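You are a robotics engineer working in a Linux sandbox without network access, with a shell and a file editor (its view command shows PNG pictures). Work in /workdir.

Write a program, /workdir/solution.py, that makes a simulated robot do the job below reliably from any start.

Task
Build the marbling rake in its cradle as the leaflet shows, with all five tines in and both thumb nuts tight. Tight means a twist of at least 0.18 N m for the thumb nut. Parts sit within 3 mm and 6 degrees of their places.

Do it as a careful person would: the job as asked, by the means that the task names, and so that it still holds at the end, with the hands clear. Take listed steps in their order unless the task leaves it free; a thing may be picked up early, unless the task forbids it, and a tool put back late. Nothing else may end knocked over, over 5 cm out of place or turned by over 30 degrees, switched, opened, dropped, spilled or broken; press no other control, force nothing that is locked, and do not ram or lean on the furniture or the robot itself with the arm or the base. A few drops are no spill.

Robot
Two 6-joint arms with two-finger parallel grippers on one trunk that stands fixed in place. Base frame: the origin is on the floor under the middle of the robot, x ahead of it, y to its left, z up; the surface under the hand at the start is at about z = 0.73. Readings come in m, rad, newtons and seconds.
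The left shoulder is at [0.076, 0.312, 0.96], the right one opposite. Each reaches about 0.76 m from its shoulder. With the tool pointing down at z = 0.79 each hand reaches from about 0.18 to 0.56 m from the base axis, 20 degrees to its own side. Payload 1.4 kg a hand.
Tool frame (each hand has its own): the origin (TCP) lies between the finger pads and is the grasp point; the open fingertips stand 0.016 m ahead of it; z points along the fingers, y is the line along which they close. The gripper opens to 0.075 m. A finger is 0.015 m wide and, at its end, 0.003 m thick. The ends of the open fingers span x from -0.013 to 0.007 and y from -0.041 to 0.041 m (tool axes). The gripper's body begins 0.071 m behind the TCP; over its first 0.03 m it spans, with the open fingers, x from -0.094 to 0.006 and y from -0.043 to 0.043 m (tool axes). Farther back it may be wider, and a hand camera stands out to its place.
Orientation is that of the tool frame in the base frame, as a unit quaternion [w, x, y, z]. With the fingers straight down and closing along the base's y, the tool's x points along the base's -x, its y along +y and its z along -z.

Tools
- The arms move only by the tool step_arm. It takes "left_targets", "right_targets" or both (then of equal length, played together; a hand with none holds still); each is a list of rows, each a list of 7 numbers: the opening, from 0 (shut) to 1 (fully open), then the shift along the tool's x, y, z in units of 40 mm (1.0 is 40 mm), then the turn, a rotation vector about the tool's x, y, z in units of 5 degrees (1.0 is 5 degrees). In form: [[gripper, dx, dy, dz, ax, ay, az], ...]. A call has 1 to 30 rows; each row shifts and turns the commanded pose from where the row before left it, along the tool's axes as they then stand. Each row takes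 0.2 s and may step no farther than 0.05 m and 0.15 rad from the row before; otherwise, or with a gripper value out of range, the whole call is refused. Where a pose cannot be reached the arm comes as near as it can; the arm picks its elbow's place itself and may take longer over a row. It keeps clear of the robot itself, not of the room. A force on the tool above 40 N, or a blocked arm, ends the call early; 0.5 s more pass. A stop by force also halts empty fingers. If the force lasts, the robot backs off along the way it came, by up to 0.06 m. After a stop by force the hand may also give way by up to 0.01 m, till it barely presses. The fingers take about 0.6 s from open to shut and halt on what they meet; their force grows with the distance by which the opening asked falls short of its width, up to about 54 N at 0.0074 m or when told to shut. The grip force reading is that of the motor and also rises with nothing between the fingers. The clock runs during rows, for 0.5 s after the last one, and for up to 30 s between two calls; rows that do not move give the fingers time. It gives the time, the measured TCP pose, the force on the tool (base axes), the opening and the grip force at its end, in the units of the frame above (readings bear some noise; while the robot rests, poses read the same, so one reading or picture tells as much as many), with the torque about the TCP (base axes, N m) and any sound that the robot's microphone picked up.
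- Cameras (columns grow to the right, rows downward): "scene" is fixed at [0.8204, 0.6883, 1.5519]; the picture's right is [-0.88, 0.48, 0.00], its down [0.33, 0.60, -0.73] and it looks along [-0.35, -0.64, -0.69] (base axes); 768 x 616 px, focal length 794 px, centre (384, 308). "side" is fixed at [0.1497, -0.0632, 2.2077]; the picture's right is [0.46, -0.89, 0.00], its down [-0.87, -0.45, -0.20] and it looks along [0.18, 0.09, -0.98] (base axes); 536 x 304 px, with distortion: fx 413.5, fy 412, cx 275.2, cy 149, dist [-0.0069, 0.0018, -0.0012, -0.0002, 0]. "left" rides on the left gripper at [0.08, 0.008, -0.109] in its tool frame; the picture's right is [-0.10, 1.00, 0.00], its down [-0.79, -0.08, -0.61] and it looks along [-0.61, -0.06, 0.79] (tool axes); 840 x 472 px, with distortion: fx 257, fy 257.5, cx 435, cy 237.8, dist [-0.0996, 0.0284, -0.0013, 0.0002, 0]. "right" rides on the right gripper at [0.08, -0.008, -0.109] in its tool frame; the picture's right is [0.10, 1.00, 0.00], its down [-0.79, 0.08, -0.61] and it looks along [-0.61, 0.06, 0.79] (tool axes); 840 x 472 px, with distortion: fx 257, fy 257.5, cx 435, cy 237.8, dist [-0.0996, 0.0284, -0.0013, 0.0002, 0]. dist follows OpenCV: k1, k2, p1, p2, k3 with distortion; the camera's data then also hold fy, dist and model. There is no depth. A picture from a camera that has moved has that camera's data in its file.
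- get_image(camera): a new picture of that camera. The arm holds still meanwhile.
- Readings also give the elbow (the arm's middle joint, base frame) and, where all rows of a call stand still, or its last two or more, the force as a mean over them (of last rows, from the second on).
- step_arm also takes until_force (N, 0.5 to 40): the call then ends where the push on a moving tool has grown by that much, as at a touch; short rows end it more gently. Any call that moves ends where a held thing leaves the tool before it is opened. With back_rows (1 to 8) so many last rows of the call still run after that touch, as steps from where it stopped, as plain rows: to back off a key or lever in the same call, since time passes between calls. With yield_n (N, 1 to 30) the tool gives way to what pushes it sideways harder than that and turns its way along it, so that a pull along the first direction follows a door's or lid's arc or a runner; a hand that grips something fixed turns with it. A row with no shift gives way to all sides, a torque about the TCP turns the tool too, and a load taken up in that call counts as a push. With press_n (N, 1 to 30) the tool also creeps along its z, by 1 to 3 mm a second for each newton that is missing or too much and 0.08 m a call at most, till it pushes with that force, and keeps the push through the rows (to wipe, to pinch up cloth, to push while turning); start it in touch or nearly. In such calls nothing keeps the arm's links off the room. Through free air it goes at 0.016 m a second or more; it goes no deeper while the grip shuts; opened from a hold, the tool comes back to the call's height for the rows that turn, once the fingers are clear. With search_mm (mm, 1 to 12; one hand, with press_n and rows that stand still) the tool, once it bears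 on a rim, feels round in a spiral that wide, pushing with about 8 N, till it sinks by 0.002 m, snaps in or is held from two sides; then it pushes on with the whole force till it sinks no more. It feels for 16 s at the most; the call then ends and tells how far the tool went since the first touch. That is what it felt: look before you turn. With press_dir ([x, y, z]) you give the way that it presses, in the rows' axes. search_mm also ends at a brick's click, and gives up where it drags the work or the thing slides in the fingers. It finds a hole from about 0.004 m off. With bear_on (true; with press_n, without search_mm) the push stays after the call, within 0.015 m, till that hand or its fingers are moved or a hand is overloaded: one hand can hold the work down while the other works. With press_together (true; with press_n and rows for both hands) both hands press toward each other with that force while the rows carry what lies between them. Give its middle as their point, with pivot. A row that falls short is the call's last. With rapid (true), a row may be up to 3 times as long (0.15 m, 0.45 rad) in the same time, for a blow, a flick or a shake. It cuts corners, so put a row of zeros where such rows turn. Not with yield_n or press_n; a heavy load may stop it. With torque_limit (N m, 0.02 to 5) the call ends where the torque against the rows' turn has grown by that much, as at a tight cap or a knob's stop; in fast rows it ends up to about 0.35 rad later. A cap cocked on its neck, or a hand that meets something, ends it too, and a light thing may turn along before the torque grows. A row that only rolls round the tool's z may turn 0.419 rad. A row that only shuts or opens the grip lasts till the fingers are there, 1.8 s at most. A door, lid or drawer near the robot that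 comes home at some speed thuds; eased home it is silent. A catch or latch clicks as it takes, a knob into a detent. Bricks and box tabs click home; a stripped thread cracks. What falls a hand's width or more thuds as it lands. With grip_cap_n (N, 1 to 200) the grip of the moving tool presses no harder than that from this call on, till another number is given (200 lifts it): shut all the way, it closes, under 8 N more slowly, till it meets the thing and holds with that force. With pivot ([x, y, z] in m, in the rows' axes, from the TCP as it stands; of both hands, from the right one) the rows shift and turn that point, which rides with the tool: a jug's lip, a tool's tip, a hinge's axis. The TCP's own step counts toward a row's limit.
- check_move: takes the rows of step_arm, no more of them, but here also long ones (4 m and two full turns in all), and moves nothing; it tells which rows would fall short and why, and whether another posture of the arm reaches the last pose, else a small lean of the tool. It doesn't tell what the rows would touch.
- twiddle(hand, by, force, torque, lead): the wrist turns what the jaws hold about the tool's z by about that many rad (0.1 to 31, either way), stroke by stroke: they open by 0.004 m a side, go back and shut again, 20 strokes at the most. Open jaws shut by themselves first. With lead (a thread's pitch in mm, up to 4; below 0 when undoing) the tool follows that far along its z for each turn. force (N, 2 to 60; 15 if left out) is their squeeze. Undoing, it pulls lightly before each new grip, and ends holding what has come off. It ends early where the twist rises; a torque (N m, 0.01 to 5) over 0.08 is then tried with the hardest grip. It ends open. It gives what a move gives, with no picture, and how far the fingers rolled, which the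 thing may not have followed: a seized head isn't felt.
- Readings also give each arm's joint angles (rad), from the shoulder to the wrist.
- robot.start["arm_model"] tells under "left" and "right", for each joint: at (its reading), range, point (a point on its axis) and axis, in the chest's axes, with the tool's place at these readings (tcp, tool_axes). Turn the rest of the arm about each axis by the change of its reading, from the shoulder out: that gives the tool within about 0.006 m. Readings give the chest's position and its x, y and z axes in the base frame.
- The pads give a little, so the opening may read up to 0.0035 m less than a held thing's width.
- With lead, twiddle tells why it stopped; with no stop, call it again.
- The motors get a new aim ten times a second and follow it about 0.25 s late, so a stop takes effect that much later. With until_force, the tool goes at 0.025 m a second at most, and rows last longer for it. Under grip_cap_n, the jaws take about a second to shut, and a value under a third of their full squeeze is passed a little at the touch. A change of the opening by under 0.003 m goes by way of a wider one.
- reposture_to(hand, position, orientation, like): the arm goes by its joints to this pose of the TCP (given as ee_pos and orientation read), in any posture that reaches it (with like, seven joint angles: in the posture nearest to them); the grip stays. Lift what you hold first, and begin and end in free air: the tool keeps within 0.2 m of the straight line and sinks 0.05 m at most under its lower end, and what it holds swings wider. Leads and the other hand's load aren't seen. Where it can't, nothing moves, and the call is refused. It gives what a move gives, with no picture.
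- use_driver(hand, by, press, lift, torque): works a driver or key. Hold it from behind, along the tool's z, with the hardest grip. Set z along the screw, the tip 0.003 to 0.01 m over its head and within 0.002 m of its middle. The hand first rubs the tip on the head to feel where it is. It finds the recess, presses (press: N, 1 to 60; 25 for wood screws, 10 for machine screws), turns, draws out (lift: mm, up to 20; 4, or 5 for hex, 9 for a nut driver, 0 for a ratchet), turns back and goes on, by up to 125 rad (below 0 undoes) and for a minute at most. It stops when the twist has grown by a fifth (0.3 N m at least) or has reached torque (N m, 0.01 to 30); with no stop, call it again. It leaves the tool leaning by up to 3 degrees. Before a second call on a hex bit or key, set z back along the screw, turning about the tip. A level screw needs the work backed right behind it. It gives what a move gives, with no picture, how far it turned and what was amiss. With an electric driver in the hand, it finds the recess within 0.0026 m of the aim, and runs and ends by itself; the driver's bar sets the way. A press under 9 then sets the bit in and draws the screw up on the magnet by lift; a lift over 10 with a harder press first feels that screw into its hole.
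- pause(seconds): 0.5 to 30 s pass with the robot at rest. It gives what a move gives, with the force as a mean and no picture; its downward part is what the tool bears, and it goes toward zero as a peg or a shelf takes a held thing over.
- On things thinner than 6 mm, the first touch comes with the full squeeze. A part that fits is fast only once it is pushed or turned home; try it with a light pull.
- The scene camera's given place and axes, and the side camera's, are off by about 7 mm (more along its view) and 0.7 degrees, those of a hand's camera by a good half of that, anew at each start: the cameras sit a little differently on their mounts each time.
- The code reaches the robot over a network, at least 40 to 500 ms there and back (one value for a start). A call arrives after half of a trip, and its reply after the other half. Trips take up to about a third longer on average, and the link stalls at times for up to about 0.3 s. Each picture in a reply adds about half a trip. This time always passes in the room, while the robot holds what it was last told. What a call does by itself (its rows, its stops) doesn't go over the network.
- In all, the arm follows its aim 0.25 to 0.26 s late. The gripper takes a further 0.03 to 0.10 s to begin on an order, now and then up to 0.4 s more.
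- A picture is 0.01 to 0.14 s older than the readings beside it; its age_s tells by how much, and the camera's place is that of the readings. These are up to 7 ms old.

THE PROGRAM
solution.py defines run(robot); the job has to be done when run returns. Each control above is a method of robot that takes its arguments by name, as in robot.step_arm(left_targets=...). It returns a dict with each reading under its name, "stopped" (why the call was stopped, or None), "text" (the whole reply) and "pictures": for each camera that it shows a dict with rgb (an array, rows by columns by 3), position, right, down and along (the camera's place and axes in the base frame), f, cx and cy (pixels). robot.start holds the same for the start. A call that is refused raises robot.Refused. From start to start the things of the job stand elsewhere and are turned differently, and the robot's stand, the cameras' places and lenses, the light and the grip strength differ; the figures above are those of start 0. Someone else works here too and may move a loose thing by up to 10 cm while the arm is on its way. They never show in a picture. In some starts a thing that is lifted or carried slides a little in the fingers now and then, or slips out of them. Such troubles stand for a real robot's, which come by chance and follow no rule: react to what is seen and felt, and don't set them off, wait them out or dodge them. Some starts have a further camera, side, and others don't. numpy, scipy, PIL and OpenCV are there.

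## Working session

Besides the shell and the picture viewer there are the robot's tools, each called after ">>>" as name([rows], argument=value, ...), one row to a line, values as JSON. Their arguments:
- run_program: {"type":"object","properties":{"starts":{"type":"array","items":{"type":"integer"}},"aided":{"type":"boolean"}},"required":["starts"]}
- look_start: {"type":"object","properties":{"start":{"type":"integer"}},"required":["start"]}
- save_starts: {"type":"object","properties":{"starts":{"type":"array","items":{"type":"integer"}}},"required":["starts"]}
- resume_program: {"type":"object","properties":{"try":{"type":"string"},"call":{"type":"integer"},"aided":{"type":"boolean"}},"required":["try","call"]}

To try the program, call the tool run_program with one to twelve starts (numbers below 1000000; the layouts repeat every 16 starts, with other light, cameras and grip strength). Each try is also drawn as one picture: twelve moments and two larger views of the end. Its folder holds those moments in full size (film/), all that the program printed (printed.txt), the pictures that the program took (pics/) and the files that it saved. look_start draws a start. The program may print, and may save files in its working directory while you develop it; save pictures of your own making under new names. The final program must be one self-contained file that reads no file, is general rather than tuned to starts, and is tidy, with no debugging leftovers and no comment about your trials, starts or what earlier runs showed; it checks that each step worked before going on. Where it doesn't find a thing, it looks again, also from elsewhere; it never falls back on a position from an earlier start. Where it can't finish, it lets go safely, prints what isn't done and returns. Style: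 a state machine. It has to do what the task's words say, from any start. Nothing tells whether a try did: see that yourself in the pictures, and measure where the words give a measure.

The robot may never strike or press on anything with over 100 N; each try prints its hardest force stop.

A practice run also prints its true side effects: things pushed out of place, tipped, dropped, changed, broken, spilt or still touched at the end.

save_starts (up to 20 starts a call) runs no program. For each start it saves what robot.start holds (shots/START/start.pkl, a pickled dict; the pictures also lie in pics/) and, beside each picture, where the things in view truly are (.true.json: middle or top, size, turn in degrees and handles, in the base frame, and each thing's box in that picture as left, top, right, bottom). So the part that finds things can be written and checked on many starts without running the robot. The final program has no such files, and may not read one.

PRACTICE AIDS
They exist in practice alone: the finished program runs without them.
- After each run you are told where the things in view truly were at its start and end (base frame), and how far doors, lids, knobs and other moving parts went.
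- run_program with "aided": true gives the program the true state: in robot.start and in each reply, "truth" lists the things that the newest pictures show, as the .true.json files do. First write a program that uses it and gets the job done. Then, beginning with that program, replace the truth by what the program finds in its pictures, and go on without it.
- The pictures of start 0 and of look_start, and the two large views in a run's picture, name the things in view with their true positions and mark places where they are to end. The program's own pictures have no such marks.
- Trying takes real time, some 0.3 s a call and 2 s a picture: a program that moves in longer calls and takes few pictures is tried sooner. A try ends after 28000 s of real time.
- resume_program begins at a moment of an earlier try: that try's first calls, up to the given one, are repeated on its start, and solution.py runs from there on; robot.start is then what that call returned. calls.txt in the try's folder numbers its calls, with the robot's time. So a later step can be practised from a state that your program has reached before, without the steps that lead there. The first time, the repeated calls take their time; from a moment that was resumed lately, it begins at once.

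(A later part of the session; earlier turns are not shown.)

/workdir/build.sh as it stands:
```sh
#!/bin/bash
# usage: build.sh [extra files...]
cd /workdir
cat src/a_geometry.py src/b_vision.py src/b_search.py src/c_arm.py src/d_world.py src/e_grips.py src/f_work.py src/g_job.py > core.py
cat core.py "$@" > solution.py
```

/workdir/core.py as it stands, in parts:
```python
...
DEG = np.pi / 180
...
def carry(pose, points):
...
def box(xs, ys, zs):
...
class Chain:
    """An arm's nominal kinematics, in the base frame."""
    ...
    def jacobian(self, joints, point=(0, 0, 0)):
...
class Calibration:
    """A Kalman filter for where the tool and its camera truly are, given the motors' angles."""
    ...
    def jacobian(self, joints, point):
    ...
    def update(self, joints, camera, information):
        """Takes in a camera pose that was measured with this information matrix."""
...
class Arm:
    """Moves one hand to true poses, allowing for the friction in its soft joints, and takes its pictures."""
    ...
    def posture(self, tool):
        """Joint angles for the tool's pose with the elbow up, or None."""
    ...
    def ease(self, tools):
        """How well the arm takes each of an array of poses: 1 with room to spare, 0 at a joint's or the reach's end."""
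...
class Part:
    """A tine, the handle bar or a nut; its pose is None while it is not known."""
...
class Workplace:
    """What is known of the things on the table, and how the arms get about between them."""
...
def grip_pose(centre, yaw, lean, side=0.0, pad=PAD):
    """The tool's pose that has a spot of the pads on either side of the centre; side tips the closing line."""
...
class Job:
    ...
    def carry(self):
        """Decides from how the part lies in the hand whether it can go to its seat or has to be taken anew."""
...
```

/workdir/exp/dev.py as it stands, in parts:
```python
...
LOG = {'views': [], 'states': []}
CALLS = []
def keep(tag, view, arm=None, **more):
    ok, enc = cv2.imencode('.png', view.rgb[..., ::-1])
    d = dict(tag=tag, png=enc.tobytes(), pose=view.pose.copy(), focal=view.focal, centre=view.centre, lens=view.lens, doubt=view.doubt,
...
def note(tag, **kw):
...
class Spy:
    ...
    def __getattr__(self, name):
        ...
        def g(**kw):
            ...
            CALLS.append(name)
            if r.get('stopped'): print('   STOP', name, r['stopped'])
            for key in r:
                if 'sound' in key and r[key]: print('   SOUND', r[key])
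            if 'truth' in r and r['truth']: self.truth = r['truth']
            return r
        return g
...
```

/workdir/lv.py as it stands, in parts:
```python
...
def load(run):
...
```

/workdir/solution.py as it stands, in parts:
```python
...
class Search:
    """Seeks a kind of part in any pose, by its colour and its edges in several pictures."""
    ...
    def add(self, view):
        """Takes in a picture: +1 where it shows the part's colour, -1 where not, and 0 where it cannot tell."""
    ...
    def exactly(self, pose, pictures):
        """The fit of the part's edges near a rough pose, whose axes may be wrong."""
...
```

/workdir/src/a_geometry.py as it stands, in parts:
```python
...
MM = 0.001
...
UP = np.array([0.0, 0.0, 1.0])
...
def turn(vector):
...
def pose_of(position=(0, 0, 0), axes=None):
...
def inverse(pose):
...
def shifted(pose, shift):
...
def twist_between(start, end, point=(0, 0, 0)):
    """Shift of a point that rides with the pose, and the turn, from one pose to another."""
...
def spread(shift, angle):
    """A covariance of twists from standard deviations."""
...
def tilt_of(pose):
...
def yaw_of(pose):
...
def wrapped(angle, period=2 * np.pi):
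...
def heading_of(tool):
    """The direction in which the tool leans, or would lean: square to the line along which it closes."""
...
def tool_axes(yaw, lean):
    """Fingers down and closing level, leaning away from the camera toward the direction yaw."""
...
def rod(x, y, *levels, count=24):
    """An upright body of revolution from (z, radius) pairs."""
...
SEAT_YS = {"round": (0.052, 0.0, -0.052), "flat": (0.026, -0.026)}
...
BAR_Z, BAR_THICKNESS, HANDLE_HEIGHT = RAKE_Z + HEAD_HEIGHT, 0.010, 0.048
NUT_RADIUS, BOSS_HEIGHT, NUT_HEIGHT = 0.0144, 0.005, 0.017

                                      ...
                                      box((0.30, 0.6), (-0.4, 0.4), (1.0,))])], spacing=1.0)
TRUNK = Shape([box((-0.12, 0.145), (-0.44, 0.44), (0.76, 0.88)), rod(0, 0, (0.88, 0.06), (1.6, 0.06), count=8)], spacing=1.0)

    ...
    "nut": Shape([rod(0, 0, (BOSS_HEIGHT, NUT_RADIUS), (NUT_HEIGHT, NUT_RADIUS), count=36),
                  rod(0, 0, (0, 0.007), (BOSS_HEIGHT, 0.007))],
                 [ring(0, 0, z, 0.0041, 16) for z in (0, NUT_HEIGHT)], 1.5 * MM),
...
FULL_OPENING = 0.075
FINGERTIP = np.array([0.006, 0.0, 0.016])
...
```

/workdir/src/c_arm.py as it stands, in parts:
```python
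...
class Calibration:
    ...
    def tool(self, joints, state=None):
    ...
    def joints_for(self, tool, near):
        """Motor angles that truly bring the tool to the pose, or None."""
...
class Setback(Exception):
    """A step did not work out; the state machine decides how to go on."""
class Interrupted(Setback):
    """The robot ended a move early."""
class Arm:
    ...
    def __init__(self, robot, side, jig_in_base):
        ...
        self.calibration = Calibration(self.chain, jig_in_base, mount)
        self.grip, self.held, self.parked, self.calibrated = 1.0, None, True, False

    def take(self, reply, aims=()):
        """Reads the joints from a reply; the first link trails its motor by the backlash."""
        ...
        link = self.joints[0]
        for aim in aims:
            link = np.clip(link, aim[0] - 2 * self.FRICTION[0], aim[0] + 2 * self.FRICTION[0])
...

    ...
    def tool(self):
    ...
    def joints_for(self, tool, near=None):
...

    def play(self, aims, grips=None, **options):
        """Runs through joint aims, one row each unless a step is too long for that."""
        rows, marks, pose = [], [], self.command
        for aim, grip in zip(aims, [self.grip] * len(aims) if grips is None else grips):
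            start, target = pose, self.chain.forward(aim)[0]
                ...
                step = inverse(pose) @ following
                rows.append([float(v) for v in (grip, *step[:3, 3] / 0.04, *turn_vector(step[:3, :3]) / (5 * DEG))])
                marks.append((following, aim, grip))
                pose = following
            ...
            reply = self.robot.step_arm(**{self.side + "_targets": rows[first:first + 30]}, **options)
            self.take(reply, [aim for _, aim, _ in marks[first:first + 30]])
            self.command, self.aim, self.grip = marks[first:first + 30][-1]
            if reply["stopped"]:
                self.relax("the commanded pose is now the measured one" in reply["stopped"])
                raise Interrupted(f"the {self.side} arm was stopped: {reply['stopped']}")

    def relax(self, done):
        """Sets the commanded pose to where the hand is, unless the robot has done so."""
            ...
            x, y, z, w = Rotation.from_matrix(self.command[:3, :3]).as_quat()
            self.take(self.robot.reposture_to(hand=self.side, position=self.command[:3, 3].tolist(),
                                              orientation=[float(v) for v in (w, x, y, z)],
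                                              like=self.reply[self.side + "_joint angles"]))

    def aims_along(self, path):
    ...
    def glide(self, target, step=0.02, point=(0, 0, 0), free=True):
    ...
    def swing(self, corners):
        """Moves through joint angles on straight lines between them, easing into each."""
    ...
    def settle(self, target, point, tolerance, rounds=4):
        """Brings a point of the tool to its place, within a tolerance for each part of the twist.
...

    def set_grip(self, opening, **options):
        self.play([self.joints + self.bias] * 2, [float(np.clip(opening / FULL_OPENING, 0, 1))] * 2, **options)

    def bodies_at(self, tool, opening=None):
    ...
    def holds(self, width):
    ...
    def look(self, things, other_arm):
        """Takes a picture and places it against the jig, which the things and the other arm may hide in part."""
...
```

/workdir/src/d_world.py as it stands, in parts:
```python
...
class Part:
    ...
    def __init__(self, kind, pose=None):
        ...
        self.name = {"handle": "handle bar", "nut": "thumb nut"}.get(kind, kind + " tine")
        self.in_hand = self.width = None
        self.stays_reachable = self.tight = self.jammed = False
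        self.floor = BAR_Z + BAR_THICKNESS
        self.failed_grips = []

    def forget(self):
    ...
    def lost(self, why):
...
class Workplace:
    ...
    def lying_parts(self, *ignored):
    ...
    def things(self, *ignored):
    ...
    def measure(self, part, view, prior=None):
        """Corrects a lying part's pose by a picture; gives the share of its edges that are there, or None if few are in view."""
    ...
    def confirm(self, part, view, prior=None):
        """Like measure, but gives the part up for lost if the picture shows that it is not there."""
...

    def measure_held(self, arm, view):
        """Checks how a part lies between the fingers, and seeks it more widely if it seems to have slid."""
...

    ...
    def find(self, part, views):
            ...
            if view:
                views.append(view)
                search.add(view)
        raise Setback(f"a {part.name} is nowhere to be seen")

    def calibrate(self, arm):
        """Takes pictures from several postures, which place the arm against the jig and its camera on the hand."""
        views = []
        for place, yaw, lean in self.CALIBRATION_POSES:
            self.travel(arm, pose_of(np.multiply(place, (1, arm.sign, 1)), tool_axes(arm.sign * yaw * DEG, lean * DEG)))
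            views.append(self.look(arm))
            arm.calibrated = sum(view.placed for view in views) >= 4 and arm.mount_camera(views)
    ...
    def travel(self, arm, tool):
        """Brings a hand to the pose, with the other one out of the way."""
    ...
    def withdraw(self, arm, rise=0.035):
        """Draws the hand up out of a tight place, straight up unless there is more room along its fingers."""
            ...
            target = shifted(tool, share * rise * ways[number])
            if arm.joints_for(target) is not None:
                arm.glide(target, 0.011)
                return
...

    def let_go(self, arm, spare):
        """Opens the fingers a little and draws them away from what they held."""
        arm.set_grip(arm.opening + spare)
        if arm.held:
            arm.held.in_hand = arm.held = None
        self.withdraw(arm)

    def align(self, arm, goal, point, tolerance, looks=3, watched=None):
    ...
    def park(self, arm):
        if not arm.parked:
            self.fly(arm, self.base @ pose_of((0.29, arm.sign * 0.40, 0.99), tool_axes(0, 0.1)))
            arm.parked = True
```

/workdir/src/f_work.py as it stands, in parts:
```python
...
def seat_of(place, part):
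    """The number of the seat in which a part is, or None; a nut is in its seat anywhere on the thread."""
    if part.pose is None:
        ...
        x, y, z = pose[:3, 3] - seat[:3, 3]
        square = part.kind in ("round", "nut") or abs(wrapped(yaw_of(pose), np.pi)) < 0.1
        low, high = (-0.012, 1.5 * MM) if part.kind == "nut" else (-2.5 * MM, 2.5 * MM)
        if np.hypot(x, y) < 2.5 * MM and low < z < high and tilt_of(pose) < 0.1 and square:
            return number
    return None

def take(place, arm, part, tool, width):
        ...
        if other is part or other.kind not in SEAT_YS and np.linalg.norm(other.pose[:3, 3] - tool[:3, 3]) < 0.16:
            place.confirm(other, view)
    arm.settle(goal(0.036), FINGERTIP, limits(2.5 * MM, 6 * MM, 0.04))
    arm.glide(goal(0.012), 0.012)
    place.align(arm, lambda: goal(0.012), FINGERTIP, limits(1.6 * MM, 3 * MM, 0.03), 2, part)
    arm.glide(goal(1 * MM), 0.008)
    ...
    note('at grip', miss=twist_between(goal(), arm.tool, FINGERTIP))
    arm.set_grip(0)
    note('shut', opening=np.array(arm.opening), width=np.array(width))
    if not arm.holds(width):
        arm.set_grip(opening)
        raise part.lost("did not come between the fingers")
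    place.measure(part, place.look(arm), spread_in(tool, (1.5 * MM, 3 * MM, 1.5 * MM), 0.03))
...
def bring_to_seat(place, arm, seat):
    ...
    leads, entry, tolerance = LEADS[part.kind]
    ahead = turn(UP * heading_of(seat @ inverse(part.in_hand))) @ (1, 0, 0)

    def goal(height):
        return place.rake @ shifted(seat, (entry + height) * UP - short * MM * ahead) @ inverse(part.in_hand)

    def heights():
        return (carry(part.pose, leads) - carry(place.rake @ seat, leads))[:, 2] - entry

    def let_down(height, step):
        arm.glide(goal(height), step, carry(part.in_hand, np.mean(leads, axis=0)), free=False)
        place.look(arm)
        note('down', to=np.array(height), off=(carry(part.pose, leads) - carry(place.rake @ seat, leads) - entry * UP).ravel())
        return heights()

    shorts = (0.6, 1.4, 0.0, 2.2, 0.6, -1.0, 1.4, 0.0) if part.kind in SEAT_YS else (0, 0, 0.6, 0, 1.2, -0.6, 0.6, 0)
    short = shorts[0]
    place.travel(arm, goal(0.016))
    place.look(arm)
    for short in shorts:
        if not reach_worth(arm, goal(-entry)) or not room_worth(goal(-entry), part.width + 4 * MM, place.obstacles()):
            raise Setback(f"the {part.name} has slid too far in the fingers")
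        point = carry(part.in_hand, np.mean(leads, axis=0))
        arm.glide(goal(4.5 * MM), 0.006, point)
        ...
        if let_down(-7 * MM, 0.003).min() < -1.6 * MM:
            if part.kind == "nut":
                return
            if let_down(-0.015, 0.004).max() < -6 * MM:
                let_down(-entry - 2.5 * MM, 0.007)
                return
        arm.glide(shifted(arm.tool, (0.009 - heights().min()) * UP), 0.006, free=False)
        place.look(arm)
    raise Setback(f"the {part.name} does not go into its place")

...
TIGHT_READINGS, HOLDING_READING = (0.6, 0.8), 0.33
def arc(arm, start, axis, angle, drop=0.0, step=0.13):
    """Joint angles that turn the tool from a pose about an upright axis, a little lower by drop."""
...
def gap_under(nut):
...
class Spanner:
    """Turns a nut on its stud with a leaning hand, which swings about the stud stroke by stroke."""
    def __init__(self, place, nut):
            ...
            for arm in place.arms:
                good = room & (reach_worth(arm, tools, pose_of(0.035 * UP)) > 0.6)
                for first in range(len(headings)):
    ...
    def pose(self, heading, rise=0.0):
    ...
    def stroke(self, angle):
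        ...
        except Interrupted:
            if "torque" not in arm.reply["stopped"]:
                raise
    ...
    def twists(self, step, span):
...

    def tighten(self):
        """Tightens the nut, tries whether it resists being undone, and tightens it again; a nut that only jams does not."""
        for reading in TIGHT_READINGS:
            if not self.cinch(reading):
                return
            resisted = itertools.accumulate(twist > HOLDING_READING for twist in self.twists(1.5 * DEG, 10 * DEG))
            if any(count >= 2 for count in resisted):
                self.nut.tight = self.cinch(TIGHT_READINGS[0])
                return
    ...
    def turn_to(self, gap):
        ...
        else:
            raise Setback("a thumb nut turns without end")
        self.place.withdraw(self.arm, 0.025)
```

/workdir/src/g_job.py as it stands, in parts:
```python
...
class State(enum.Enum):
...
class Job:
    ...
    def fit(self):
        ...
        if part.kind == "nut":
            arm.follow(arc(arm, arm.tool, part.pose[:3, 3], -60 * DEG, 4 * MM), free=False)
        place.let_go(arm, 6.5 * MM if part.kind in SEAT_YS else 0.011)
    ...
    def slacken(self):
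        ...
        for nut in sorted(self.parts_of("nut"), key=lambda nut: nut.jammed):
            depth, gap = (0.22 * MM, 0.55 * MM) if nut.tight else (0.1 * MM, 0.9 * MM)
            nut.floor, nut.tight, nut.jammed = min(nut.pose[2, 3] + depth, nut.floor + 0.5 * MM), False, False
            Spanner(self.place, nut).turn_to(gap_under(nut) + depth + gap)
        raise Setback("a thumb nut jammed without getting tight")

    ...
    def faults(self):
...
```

```bash
cd /workdir && cat exp/resume.py; cat > rebuild.py <<'E'
"""Rebuilds a Workplace from a logged snapshot, without a robot."""
from lv import *
def place_from(run, index=-1, calls=None):
    L=pickle.load(open(f'runs/{run}/log.pkl','rb'))['states']
    s=L[index] if calls is None else [x for x in L if x['calls']<=calls][-1]
    W=Workplace.__new__(Workplace); W.robot=None; W.rake=s['rake']; W.base=s['base']; W.fixed_cameras=s['cameras']; W.arms=[]; W.parts=[]
    W.spots = carry(W.base, box((0.29, 0.35), (-0.2, -0.1, 0, 0.1, 0.2), (0,)))[:, :2]; W.random=np.random.RandomState(0)
    for a,c,k in zip(s['arms'],s['chains'],s['cals']):
        arm=Arm.__new__(Arm); arm.__dict__.update(a); arm.held=None
        arm.chain=Chain.__new__(Chain); arm.chain.__dict__.update(c)
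        arm.calibration=Calibration.__new__(Calibration); arm.calibration.__dict__.update(k); arm.calibration.chain=arm.chain
        W.arms.append(arm)
    for p in s['parts']:
        part=Part(p['kind']); part.__dict__.update(p); W.parts.append(part)
    return W
E
python -c "
from rebuild import *
for run in ('022_start8','022_start0','022_start9','022_start4'):
  W=place_from(run,calls=900); arm=W.arms[1]
  for h in (90,70,50,0):
    for rise in (0,.025,.06):
        t=grip_pose(np.array([0,-.078,.83+rise]),h*DEG,35*DEG); j=arm.posture(t)
        if j is None: print(run,h,rise,None); continue
        J=arm.chain.jacobian(j)[1]; A=np.linalg.inv(J.T)[:3]
        if h>60 or rise==0: print(run,h,rise,j,round(float(arm.ease(t)),2),np.linalg.norm(A,axis=0).round(1))
"
```

```text
import base64, zlib
def restore(robot):
    best = None
    for name, blob in CHECKPOINTS.items():
        d = pickle.loads(zlib.decompress(base64.b64decode(blob)))
        miss = sum(abs(np.array(a['reply'][a['side'] + '_joint angles']) - robot.start[a['side'] + '_joint angles']).sum() for a in d['arms'])
        if best is None or miss < best[0]: best = (miss, name, d)
    miss, name, d = best
    print('restored', name, miss)
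    W = Workplace.__new__(Workplace)
    W.robot, W.rake, W.arms, W.fixed_cameras, W.base = robot, d['rake'], [], d['cameras'], d['base']
    W.spots = carry(W.base, box((0.29, 0.35), (-0.2, -0.1, 0, 0.1, 0.2), (0,)))[:, :2]
    W.random = np.random.RandomState(1)
    W.parts = []
    for p in d['parts']:
        W.parts.append(Part(p['kind'])); W.parts[-1].__dict__.update(p)
    held = [p for p in W.parts if p.in_hand is not None]
    for a, c, k in zip(d['arms'], d['chains'], d['cals']):
        arm = Arm.__new__(Arm); arm.calibrated = True; arm.__dict__.update(a); arm.robot = robot; arm.held = held[0] if held and not arm.parked else None
        arm.chain = Chain.__new__(Chain); arm.chain.__dict__.update(c)
        arm.calibration = Calibration.__new__(Calibration); arm.calibration.__dict__.update(k); arm.calibration.chain = arm.chain
        W.arms.append(arm)
    CALLS.extend(['x'] * d['calls'])
    job = Job(robot); job.place = W
    return job, State[d['state']]
def main(robot):
    job, state = restore(robot)
    job.run(state)
022_start8 90 0 [ 0.41  1.05  0.81  0.92  1.02 -1.03] 0.78 [ 1.9  7.  13.8  7.5  0.7  2.1]
022_start8 90 0.025 [ 0.41  1.05  0.71  1.02  1.02 -1.03] 0.58 [ 1.9  8.4 16.8  9.   0.7  2.1]
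022_start8 90 0.06 [ 0.41  1.12  0.44  1.23  1.02 -1.03] 0.04 [ 1.9 19.2 39.1 20.2  0.7  2.1]
022_start8 70 0 [ 0.44  0.88  1.15  0.56  1.16 -0.64] 1.0 [2.  4.8 8.8 5.1 1.  1.8]
022_start8 70 0.025 [ 0.44  0.86  1.09  0.65  1.16 -0.64] 1.0 [2.  5.  9.4 5.4 1.  1.8]
022_start8 70 0.06 [ 0.44  0.84  0.97  0.78  1.16 -0.64] 1.0 [ 2.   5.7 10.8  6.   1.   1.8]
022_start8 50 0 [ 0.47  0.79  1.32  0.37  1.35 -0.28] 1.0 [2.  4.3 7.6 4.5 1.2 1.6]
022_start8 0 0 [0.58 0.82 1.26 0.45 1.9  0.55] 1.0 [2.  4.5 8.  4.7 1.2 1.7]
022_start0 90 0 [ 0.3   1.04  0.83  1.03  0.96 -1.21] 0.83 [ 1.9  6.8 13.3  7.3  0.5  2.3]
022_start0 90 0.025 [ 0.3   1.04  0.74  1.13  0.96 -1.21] 0.65 [ 1.9  7.9 15.7  8.5  0.5  2.3]
022_start0 90 0.06 [ 0.3   1.08  0.53  1.3   0.96 -1.21] 0.21 [ 1.9 13.5 27.4 14.3  0.5  2.3]
022_start0 70 0 [ 0.32  0.86  1.19  0.65  1.07 -0.8 ] 1.0 [2.  4.7 8.5 5.1 0.9 2.1]
022_start0 70 0.025 [ 0.32  0.84  1.13  0.73  1.07 -0.8 ] 1.0 [2.  4.9 9.1 5.3 0.9 2.1]
022_start0 70 0.06 [ 0.32  0.82  1.02  0.86  1.07 -0.8 ] 1.0 [ 2.   5.4 10.3  5.8  0.9  2.1]
022_start0 50 0 [ 0.35  0.77  1.37  0.42  1.25 -0.44] 1.0 [2.1 4.2 7.3 4.4 1.1 1.8]
022_start0 0 0 [0.47 0.77 1.38 0.41 1.8  0.39] 1.0 [2.1 4.2 7.2 4.4 1.1 1.8]
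022_start9 90 0 [ 0.31  1.1   0.73  1.11  0.98 -1.22] 0.63 [ 1.9  8.  15.9  8.6  0.4  2.3]
022_start9 90 0.025 [ 0.31  1.1   0.62  1.21  0.98 -1.22] 0.41 [ 1.9 10.1 20.4 10.8  0.4  2.3]
022_start9 90 0.06 None
022_start9 70 0 [ 0.33  0.9   1.12  0.71  1.1  -0.81] 1.0 [2.  4.9 9.1 5.3 0.8 2.1]
022_start9 70 0.025 [ 0.33  0.88  1.06  0.8   1.1  -0.81] 1.0 [2.  5.2 9.8 5.6 0.8 2.1]
022_start9 70 0.06 [ 0.33  0.87  0.94  0.92  1.1  -0.81] 1.0 [ 2.   5.9 11.3  6.3  0.8  2.1]
022_start9 50 0 [ 0.36  0.81  1.31  0.48  1.28 -0.45] 1.0 [2.  4.3 7.6 4.6 1.1 1.8]
022_start9 0 0 [0.47 0.8  1.32 0.47 1.83 0.38] 1.0 [2.  4.3 7.5 4.5 1.1 1.8]
022_start4 90 0 [ 0.42  0.86  1.19  0.78  0.98 -1.03] 1.0 [2.  4.7 8.5 5.2 0.6 2.3]
022_start4 90 0.025 [ 0.42  0.84  1.12  0.87  0.98 -1.03] 1.0 [2.  4.9 9.1 5.4 0.6 2.3]
022_start4 90 0.06 [ 0.42  0.82  1.01  0.99  0.98 -1.03] 1.0 [ 2.   5.5 10.4  6.   0.6  2.3]
022_start4 70 0 [ 0.45  0.74  1.43  0.48  1.12 -0.64] 1.0 [2.1 4.1 7.  4.4 1.  2.1]
022_start4 70 0.025 [ 0.45  0.7   1.37  0.56  1.12 -0.64] 1.0 [2.1 4.2 7.2 4.5 1.  2.1]
022_start4 70 0.06 [ 0.45  0.68  1.28  0.69  1.12 -0.64] 1.0 [2.1 4.4 7.8 4.7 1.  2.1]
022_start4 50 0 [ 0.49  0.67  1.56  0.31  1.32 -0.28] 1.0 [2.2 3.9 6.3 4.1 1.2 1.9]
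022_start4 0 0 [0.61 0.7  1.49 0.41 1.87 0.55] 1.0 [2.2 4.  6.6 4.2 1.1 1.9]
```

```bash
cd /workdir && rm -rf src_v3 && cp -r src src_v3 && python - <<'E'
import re
def sub(path, old, new, count=1):
    s=open(path).read(); assert s.count(old)>=1, (path, old); assert count!=1 or s.count(old)==1, (path, old, s.count(old))
    open(path,'w').write(s.replace(old,new))
a='src/a_geometry.py'
sub(a,'NUT_RADIUS, BOSS_HEIGHT, NUT_HEIGHT = 0.0144, 0.005, 0.017','NUT_RADIUS, NUT_HEIGHT, BOSS_RADIUS, BOSS_HEIGHT = 0.0144, 0.017, 0.0089, 0.005')
sub(a,'rod(0, 0, (0, 0.007), (BOSS_HEIGHT, 0.007))','rod(0, 0, (0, BOSS_RADIUS), (BOSS_HEIGHT, BOSS_RADIUS))')
sub(a,'box((-0.12, 0.145), (-0.44, 0.44), (0.76, 0.88))','box((-0.12, 0.165), (-0.44, 0.44), (0.76, 0.88))')

c='src/c_arm.py'
sub(c,'self.grip, self.held, self.parked, self.calibrated = 1.0, None, True, False','self.grip, self.held, self.parked, self.calibrated = 1.0, None, False, False')
sub(c,'''            if reply["stopped"]:
                self.relax("the commanded pose is now the measured one" in reply["stopped"])
                raise Interrupted(f"the {self.side} arm was stopped: {reply['stopped']}")
''','''            if reply["stopped"] or "out of reach" in reply["text"]:
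                self.relax("the commanded pose is now the measured one" in reply["text"])
                raise Interrupted(f"the {self.side} arm did not get there: {reply['stopped'] or 'out of reach'}")
''')
sub(c,'''            self.take(self.robot.reposture_to(hand=self.side, position=self.command[:3, 3].tolist(),
                                              orientation=[float(v) for v in (w, x, y, z)],
                                              like=self.reply[self.side + "_joint angles"]))
''','''            with contextlib.suppress(self.robot.Refused):
                self.robot.reposture_to(hand=self.side, position=self.command[:3, 3].tolist(),
                                        orientation=[float(v) for v in (w, x, y, z)], like=self.reply[self.side + "_joint angles"])
''')
sub(c,'self.relax("the commanded pose is now the measured one" in reply["text"])','self.relax("the commanded pose is now the measured one" in (reply["stopped"] or ""))')
sub(c,'''    def set_grip(self, opening, **options):
        self.play([self.joints + self.bias] * 2, [float(np.clip(opening / FULL_OPENING, 0, 1))] * 2, **options)
''','''    def set_grip(self, opening):
        """Moves the fingers, which are sometimes slow to start."""
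        self.grip = float(np.clip(opening / FULL_OPENING, 0, 1))
        self.play([self.joints + self.bias] * 2)
        if self.opening < self.grip * FULL_OPENING - 3 * MM:
            self.play([self.aim] * 2)

    def grasp(self, width):
        """Shuts the fingers and tells whether they hold something of this width."""
        self.set_grip(0)
        if not self.holds(width):
            note('slow grasp', opening=np.array(self.opening), width=np.array(width))
            self.play([self.aim] * 2)
        return self.holds(width)
''')
sub(c,'''    def play(self, aims, grips=None, **options):''','''    def play(self, aims, **options):''')
sub(c,'''        for aim, grip in zip(aims, [self.grip] * len(aims) if grips is None else grips):''','''        for aim in aims:''')
sub(c,'''(grip, *step[:3, 3] / 0.04''','''(self.grip, *step[:3, 3] / 0.04''')
sub(c,'marks.append((following, aim, grip))','marks.append((following, aim))')
sub(c,'[aim for _, aim, _ in marks[first:first + 30]]','[aim for _, aim in marks[first:first + 30]]')
sub(c,'self.command, self.aim, self.grip = marks[first:first + 30][-1]','self.command, self.aim = marks[first:first + 30][-1]')

d='src/d_world.py'
sub(d,'''    def measure_held(self, arm, view):''','''    def review(self, part, view):
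        """Seeks a pose that a close picture bears out clearly better than the one known; True if there is one."""
        search = Search(part.kind, self.things(part))
        search.add(view)
        fit = search.pictures and search.exactly(part.pose, search.pictures)
        note('review', was=part.support, now=fit and fit.support)
        if not fit or fit.support < part.support + 0.15:
            return False
        part.pose, part.failed_grips = fit.pose, []
        return True

    def measure_held(self, arm, view):''')
sub(d,'''            self.travel(arm, pose_of(np.multiply(place, (1, arm.sign, 1)), tool_axes(arm.sign * yaw * DEG, lean * DEG)))
''','''            with contextlib.suppress(Setback):
                self.travel(arm, pose_of(np.multiply(place, (1, arm.sign, 1)), tool_axes(arm.sign * yaw * DEG, lean * DEG)))
''')
sub(d,'''            if arm.joints_for(target) is not None:
''','''            if arm.joints_for(target) is not None and (arm.held or arm.ease(target) > 0.2):
''')
sub(d,'''    def let_go(self, arm, spare):
''','''    def let_go(self, arm, spare, rise=0.035):
''')
sub(d,'''            arm.held.in_hand = arm.held = None
        self.withdraw(arm)
''','''            arm.held.in_hand = arm.held = None
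        self.withdraw(arm, rise)
''')
sub(d,'''        self.in_hand = self.width = None
''','''        self.in_hand = self.width = None
        self.support = 0.0
''')

f='src/f_work.py'
sub(f,'''    """The number of the seat in which a part is, or None; a nut is in its seat anywhere on the thread."""''','''    """The number of the seat in which a part is, or None; a nut that seems to be about on a stud must not be pulled at."""''')
sub(f,'''        square = part.kind in ("round", "nut") or abs(wrapped(yaw_of(pose), np.pi)) < 0.1
        low, high = (-0.012, 1.5 * MM) if part.kind == "nut" else (-2.5 * MM, 2.5 * MM)
        if np.hypot(x, y) < 2.5 * MM and low < z < high and tilt_of(pose) < 0.1 and square:
            return number
''','''        if part.kind == "nut":
            seated = np.hypot(x, y) < 9 * MM and -0.016 < z < 2.5 * MM and tilt_of(pose) < 0.5
        else:
            square = part.kind == "round" or abs(wrapped(yaw_of(pose), np.pi)) < 0.1
            seated = np.hypot(x, y) < 2.5 * MM and abs(z) < 2.5 * MM and tilt_of(pose) < 0.1 and square
        if seated:
            return number
''')
sub(f,'''            place.confirm(other, view)
    arm.settle(''','''            place.confirm(other, view)
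    if part.support < 0.7 and place.review(part, view):
        raise Setback(f"the {part.name} lies otherwise than it seemed")
    arm.settle(''')
sub(f,'''    arm.set_grip(0)
    note('shut', opening=np.array(arm.opening), width=np.array(width))
    if not arm.holds(width):
        arm.set_grip(opening)
''','''    if seat_of(place, part) is not None:
        raise Setback(f"the {part.name} is in its place already")
    if not arm.grasp(width):
        arm.set_grip(opening)
''')
sub(f,'''    ahead = turn(UP * heading_of(seat @ inverse(part.in_hand))) @ (1, 0, 0)

    def goal(height):
        return place.rake @ shifted(seat, (entry + height) * UP - short * MM * ahead) @ inverse(part.in_hand)

    def heights():
        return (carry(part.pose, leads) - carry(place.rake @ seat, leads))[:, 2] - entry

    def let_down(height, step):
        arm.glide(goal(height), step, carry(part.in_hand, np.mean(leads, axis=0)), free=False)
        place.look(arm)
        note('down', to=np.array(height), off=(carry(part.pose, leads) - carry(place.rake @ seat, leads) - entry * UP).ravel())
        return heights()

    shorts = (0.6, 1.4, 0.0, 2.2, 0.6, -1.0, 1.4, 0.0) if part.kind in SEAT_YS else (0, 0, 0.6, 0, 1.2, -0.6, 0.6, 0)
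    short = shorts[0]
''','''    ahead = turn(UP * heading_of(seat @ inverse(part.in_hand))) @ (1, 0, 0)
    sight = part.in_hand[:3, 3] - arm.calibration.mount[:3, 3]
    sight /= np.linalg.norm(sight)

    def in_hand():
        return shifted(part.in_hand, farther * sight)

    def goal(height):
        return place.rake @ shifted(seat, (entry + height) * UP - short * MM * ahead) @ inverse(in_hand())

    def heights():
        return (carry(arm.tool @ in_hand(), leads) - carry(place.rake @ seat, leads))[:, 2] - entry

    def let_down(height, step):
        arm.glide(goal(height), step, carry(part.in_hand, np.mean(leads, axis=0)), free=False)
        place.look(arm)
        note('down', to=np.array(height), farther=np.array(farther), off=(carry(arm.tool @ in_hand(), leads) - carry(place.rake @ seat, leads) - entry * UP).ravel())
        return heights()

    shorts = (0.6, 1.4, 0.0, 2.2, 0.6, -1.0, 1.4, 0.0) if part.kind in SEAT_YS else (0, 0, 0.6, 0, 1.2, -0.6, 0.6, 0)
    short, farther = shorts[0], MM * (part.kind == "nut")
''')
sub(f,'''        arm.glide(shifted(arm.tool, (0.009 - heights().min()) * UP), 0.006, free=False)
''','''        if part.kind == "nut":
            # One picture tells a nut's distance poorly; the height at which it lands on the stud tells it better.
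            farther = np.clip(farther + 0.8 * heights()[0] / max(-arm.tool[2, :3] @ sight, 0.35), -MM, 4.5 * MM)
        arm.glide(shifted(arm.tool, (0.009 - heights().min()) * UP), 0.006, free=False)
''')
sub(f,'''pose_of(0.035 * UP)) > 0.6)''','''pose_of(0.035 * UP)) > 0.8)''')
sub(f,'''        arm.set_grip(0)
        if not arm.holds(2 * NUT_RADIUS):
            raise nut.lost("did not come between the fingers")
''','''        if not arm.grasp(2 * NUT_RADIUS):
            note('no grasp', opening=np.array(arm.opening), miss=twist_between(self.pose(heading), arm.tool, FINGERTIP))
            raise Setback("a thumb nut on its stud did not come between the fingers")
''')
sub(f,'''            if "torque" not in arm.reply["stopped"]:''','''            if "torque" not in (arm.reply["stopped"] or ""):''')
sub(f,'''    def tighten(self):
        """Tightens the nut, tries whether it resists being undone, and tightens it again; a nut that only jams does not."""
''','''    def resists(self):
        """Whether the nut holds against a short turn back, as one that has only jammed does not."""
        strong = (twist for twist in self.twists(1.5 * DEG, 10 * DEG) if twist > HOLDING_READING)
        return len(list(itertools.islice(strong, 2))) == 2

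    def tighten(self):
        """Tightens the nut, tries whether it holds, and tightens it again."""
''')
sub(f,'''            resisted = itertools.accumulate(twist > HOLDING_READING for twist in self.twists(1.5 * DEG, 10 * DEG))
            if any(count >= 2 for count in resisted):
''','''            if self.resists():
''')
sub(f,'''            raise Setback("a thumb nut turns without end")
''','''            raise Setback("a thumb nut turns without end")
        self.swing(self.across)
''')

g='src/g_job.py'
sub(g,'arc(arm, arm.tool, part.pose[:3, 3], -60 * DEG, 4 * MM)','arc(arm, arm.tool, (place.rake @ self.target)[:3, 3], -60 * DEG, 4 * MM)')
sub(g,'''            depth, gap = (0.22 * MM, 0.55 * MM) if nut.tight else (0.1 * MM, 0.9 * MM)
            nut.floor, nut.tight, nut.jammed = min(nut.pose[2, 3] + depth, nut.floor + 0.5 * MM), False, False
            Spanner(self.place, nut).turn_to(gap_under(nut) + depth + gap)
''','''            nut.floor -= self.NUT_LEAD * nut.jammed
            nut.tight = nut.jammed = False
            Spanner(self.place, nut).turn_to(max(gap_under(nut), 0) + 0.9 * MM)
''')
sub(g,'''                views.append(view)
                for part in place.parts[::-1]:
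                    place.confirm(part, view, spread(0.7 * MM, 0.005))
        for nut in self.parts_of("nut"):
            if nut.pose[2, 3] > BAR_Z + BAR_THICKNESS + 2 * MM:
                nut.tight, nut.jammed = False, True
        return State.CHOOSE if self.faults() else State.FINISH
''','''                views.append(view)
        for part in place.lying_parts()[::-1]:
            supports = [place.measure(part, view, spread(0.7 * MM, 0.005)) for view in views]
            if max((support for support in supports if support is not None), default=1) < 0.4:
                part.forget()
            elif part.kind == "nut" and gap_under(part) > 2 * MM:
                part.tight, part.jammed = False, True
        return State.SEEK if any(nut.jammed for nut in self.parts_of("nut")) else State.FINISH
''')
sub(g,'''            if not arm.parked:
                place.let_go(arm, 0.008 if arm.grip == 0 else 0)
''','''            if arm.grip == 0 or carry(arm.tool, FINGERTIP)[2] < BAR_Z + HANDLE_HEIGHT:
                place.let_go(arm, 0.008 if arm.grip == 0 else 0, 0.05)
''')
e='exp/dev.py'
sub(e,'''            if r.get('stopped'): print('   STOP', name, r['stopped'])
''','''            if r.get('stopped'): print('   STOP', name, r['stopped'])
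            if 'out of reach' in r.get('text', ''): print('   SHORT', [l for l in r['text'].split('\\n') if 'out of reach' in l])
            if len(CALLS) > CALL_LIMIT or _time.time() - T0 > TIME_LIMIT: raise RuntimeError('dev limit')
''')
sub(e,'''CALLS = []
''','''CALLS = []
CALL_LIMIT, TIME_LIMIT, Job.MOST_SETBACKS = 1100, 2400, 7
''')
E
grep -n "set_grip(.*,\|grips=" src/*.py; ./build.sh exp/dev.py && python -m pyflakes solution.py 2>/dev/null | head; python -c "import solution"
```

```text
src/c_arm.py:315:    def set_grip(self, opening):
```

```bash
cd /workdir && sed -i 's/if not fit or fit.support < part.support + 0.15:/if not fit or fit.count < 30 or fit.support < part.support + 0.15:/' src/d_world.py && ./build.sh exp/dev.py && python -c "import solution"
```

```text
(no output)
```

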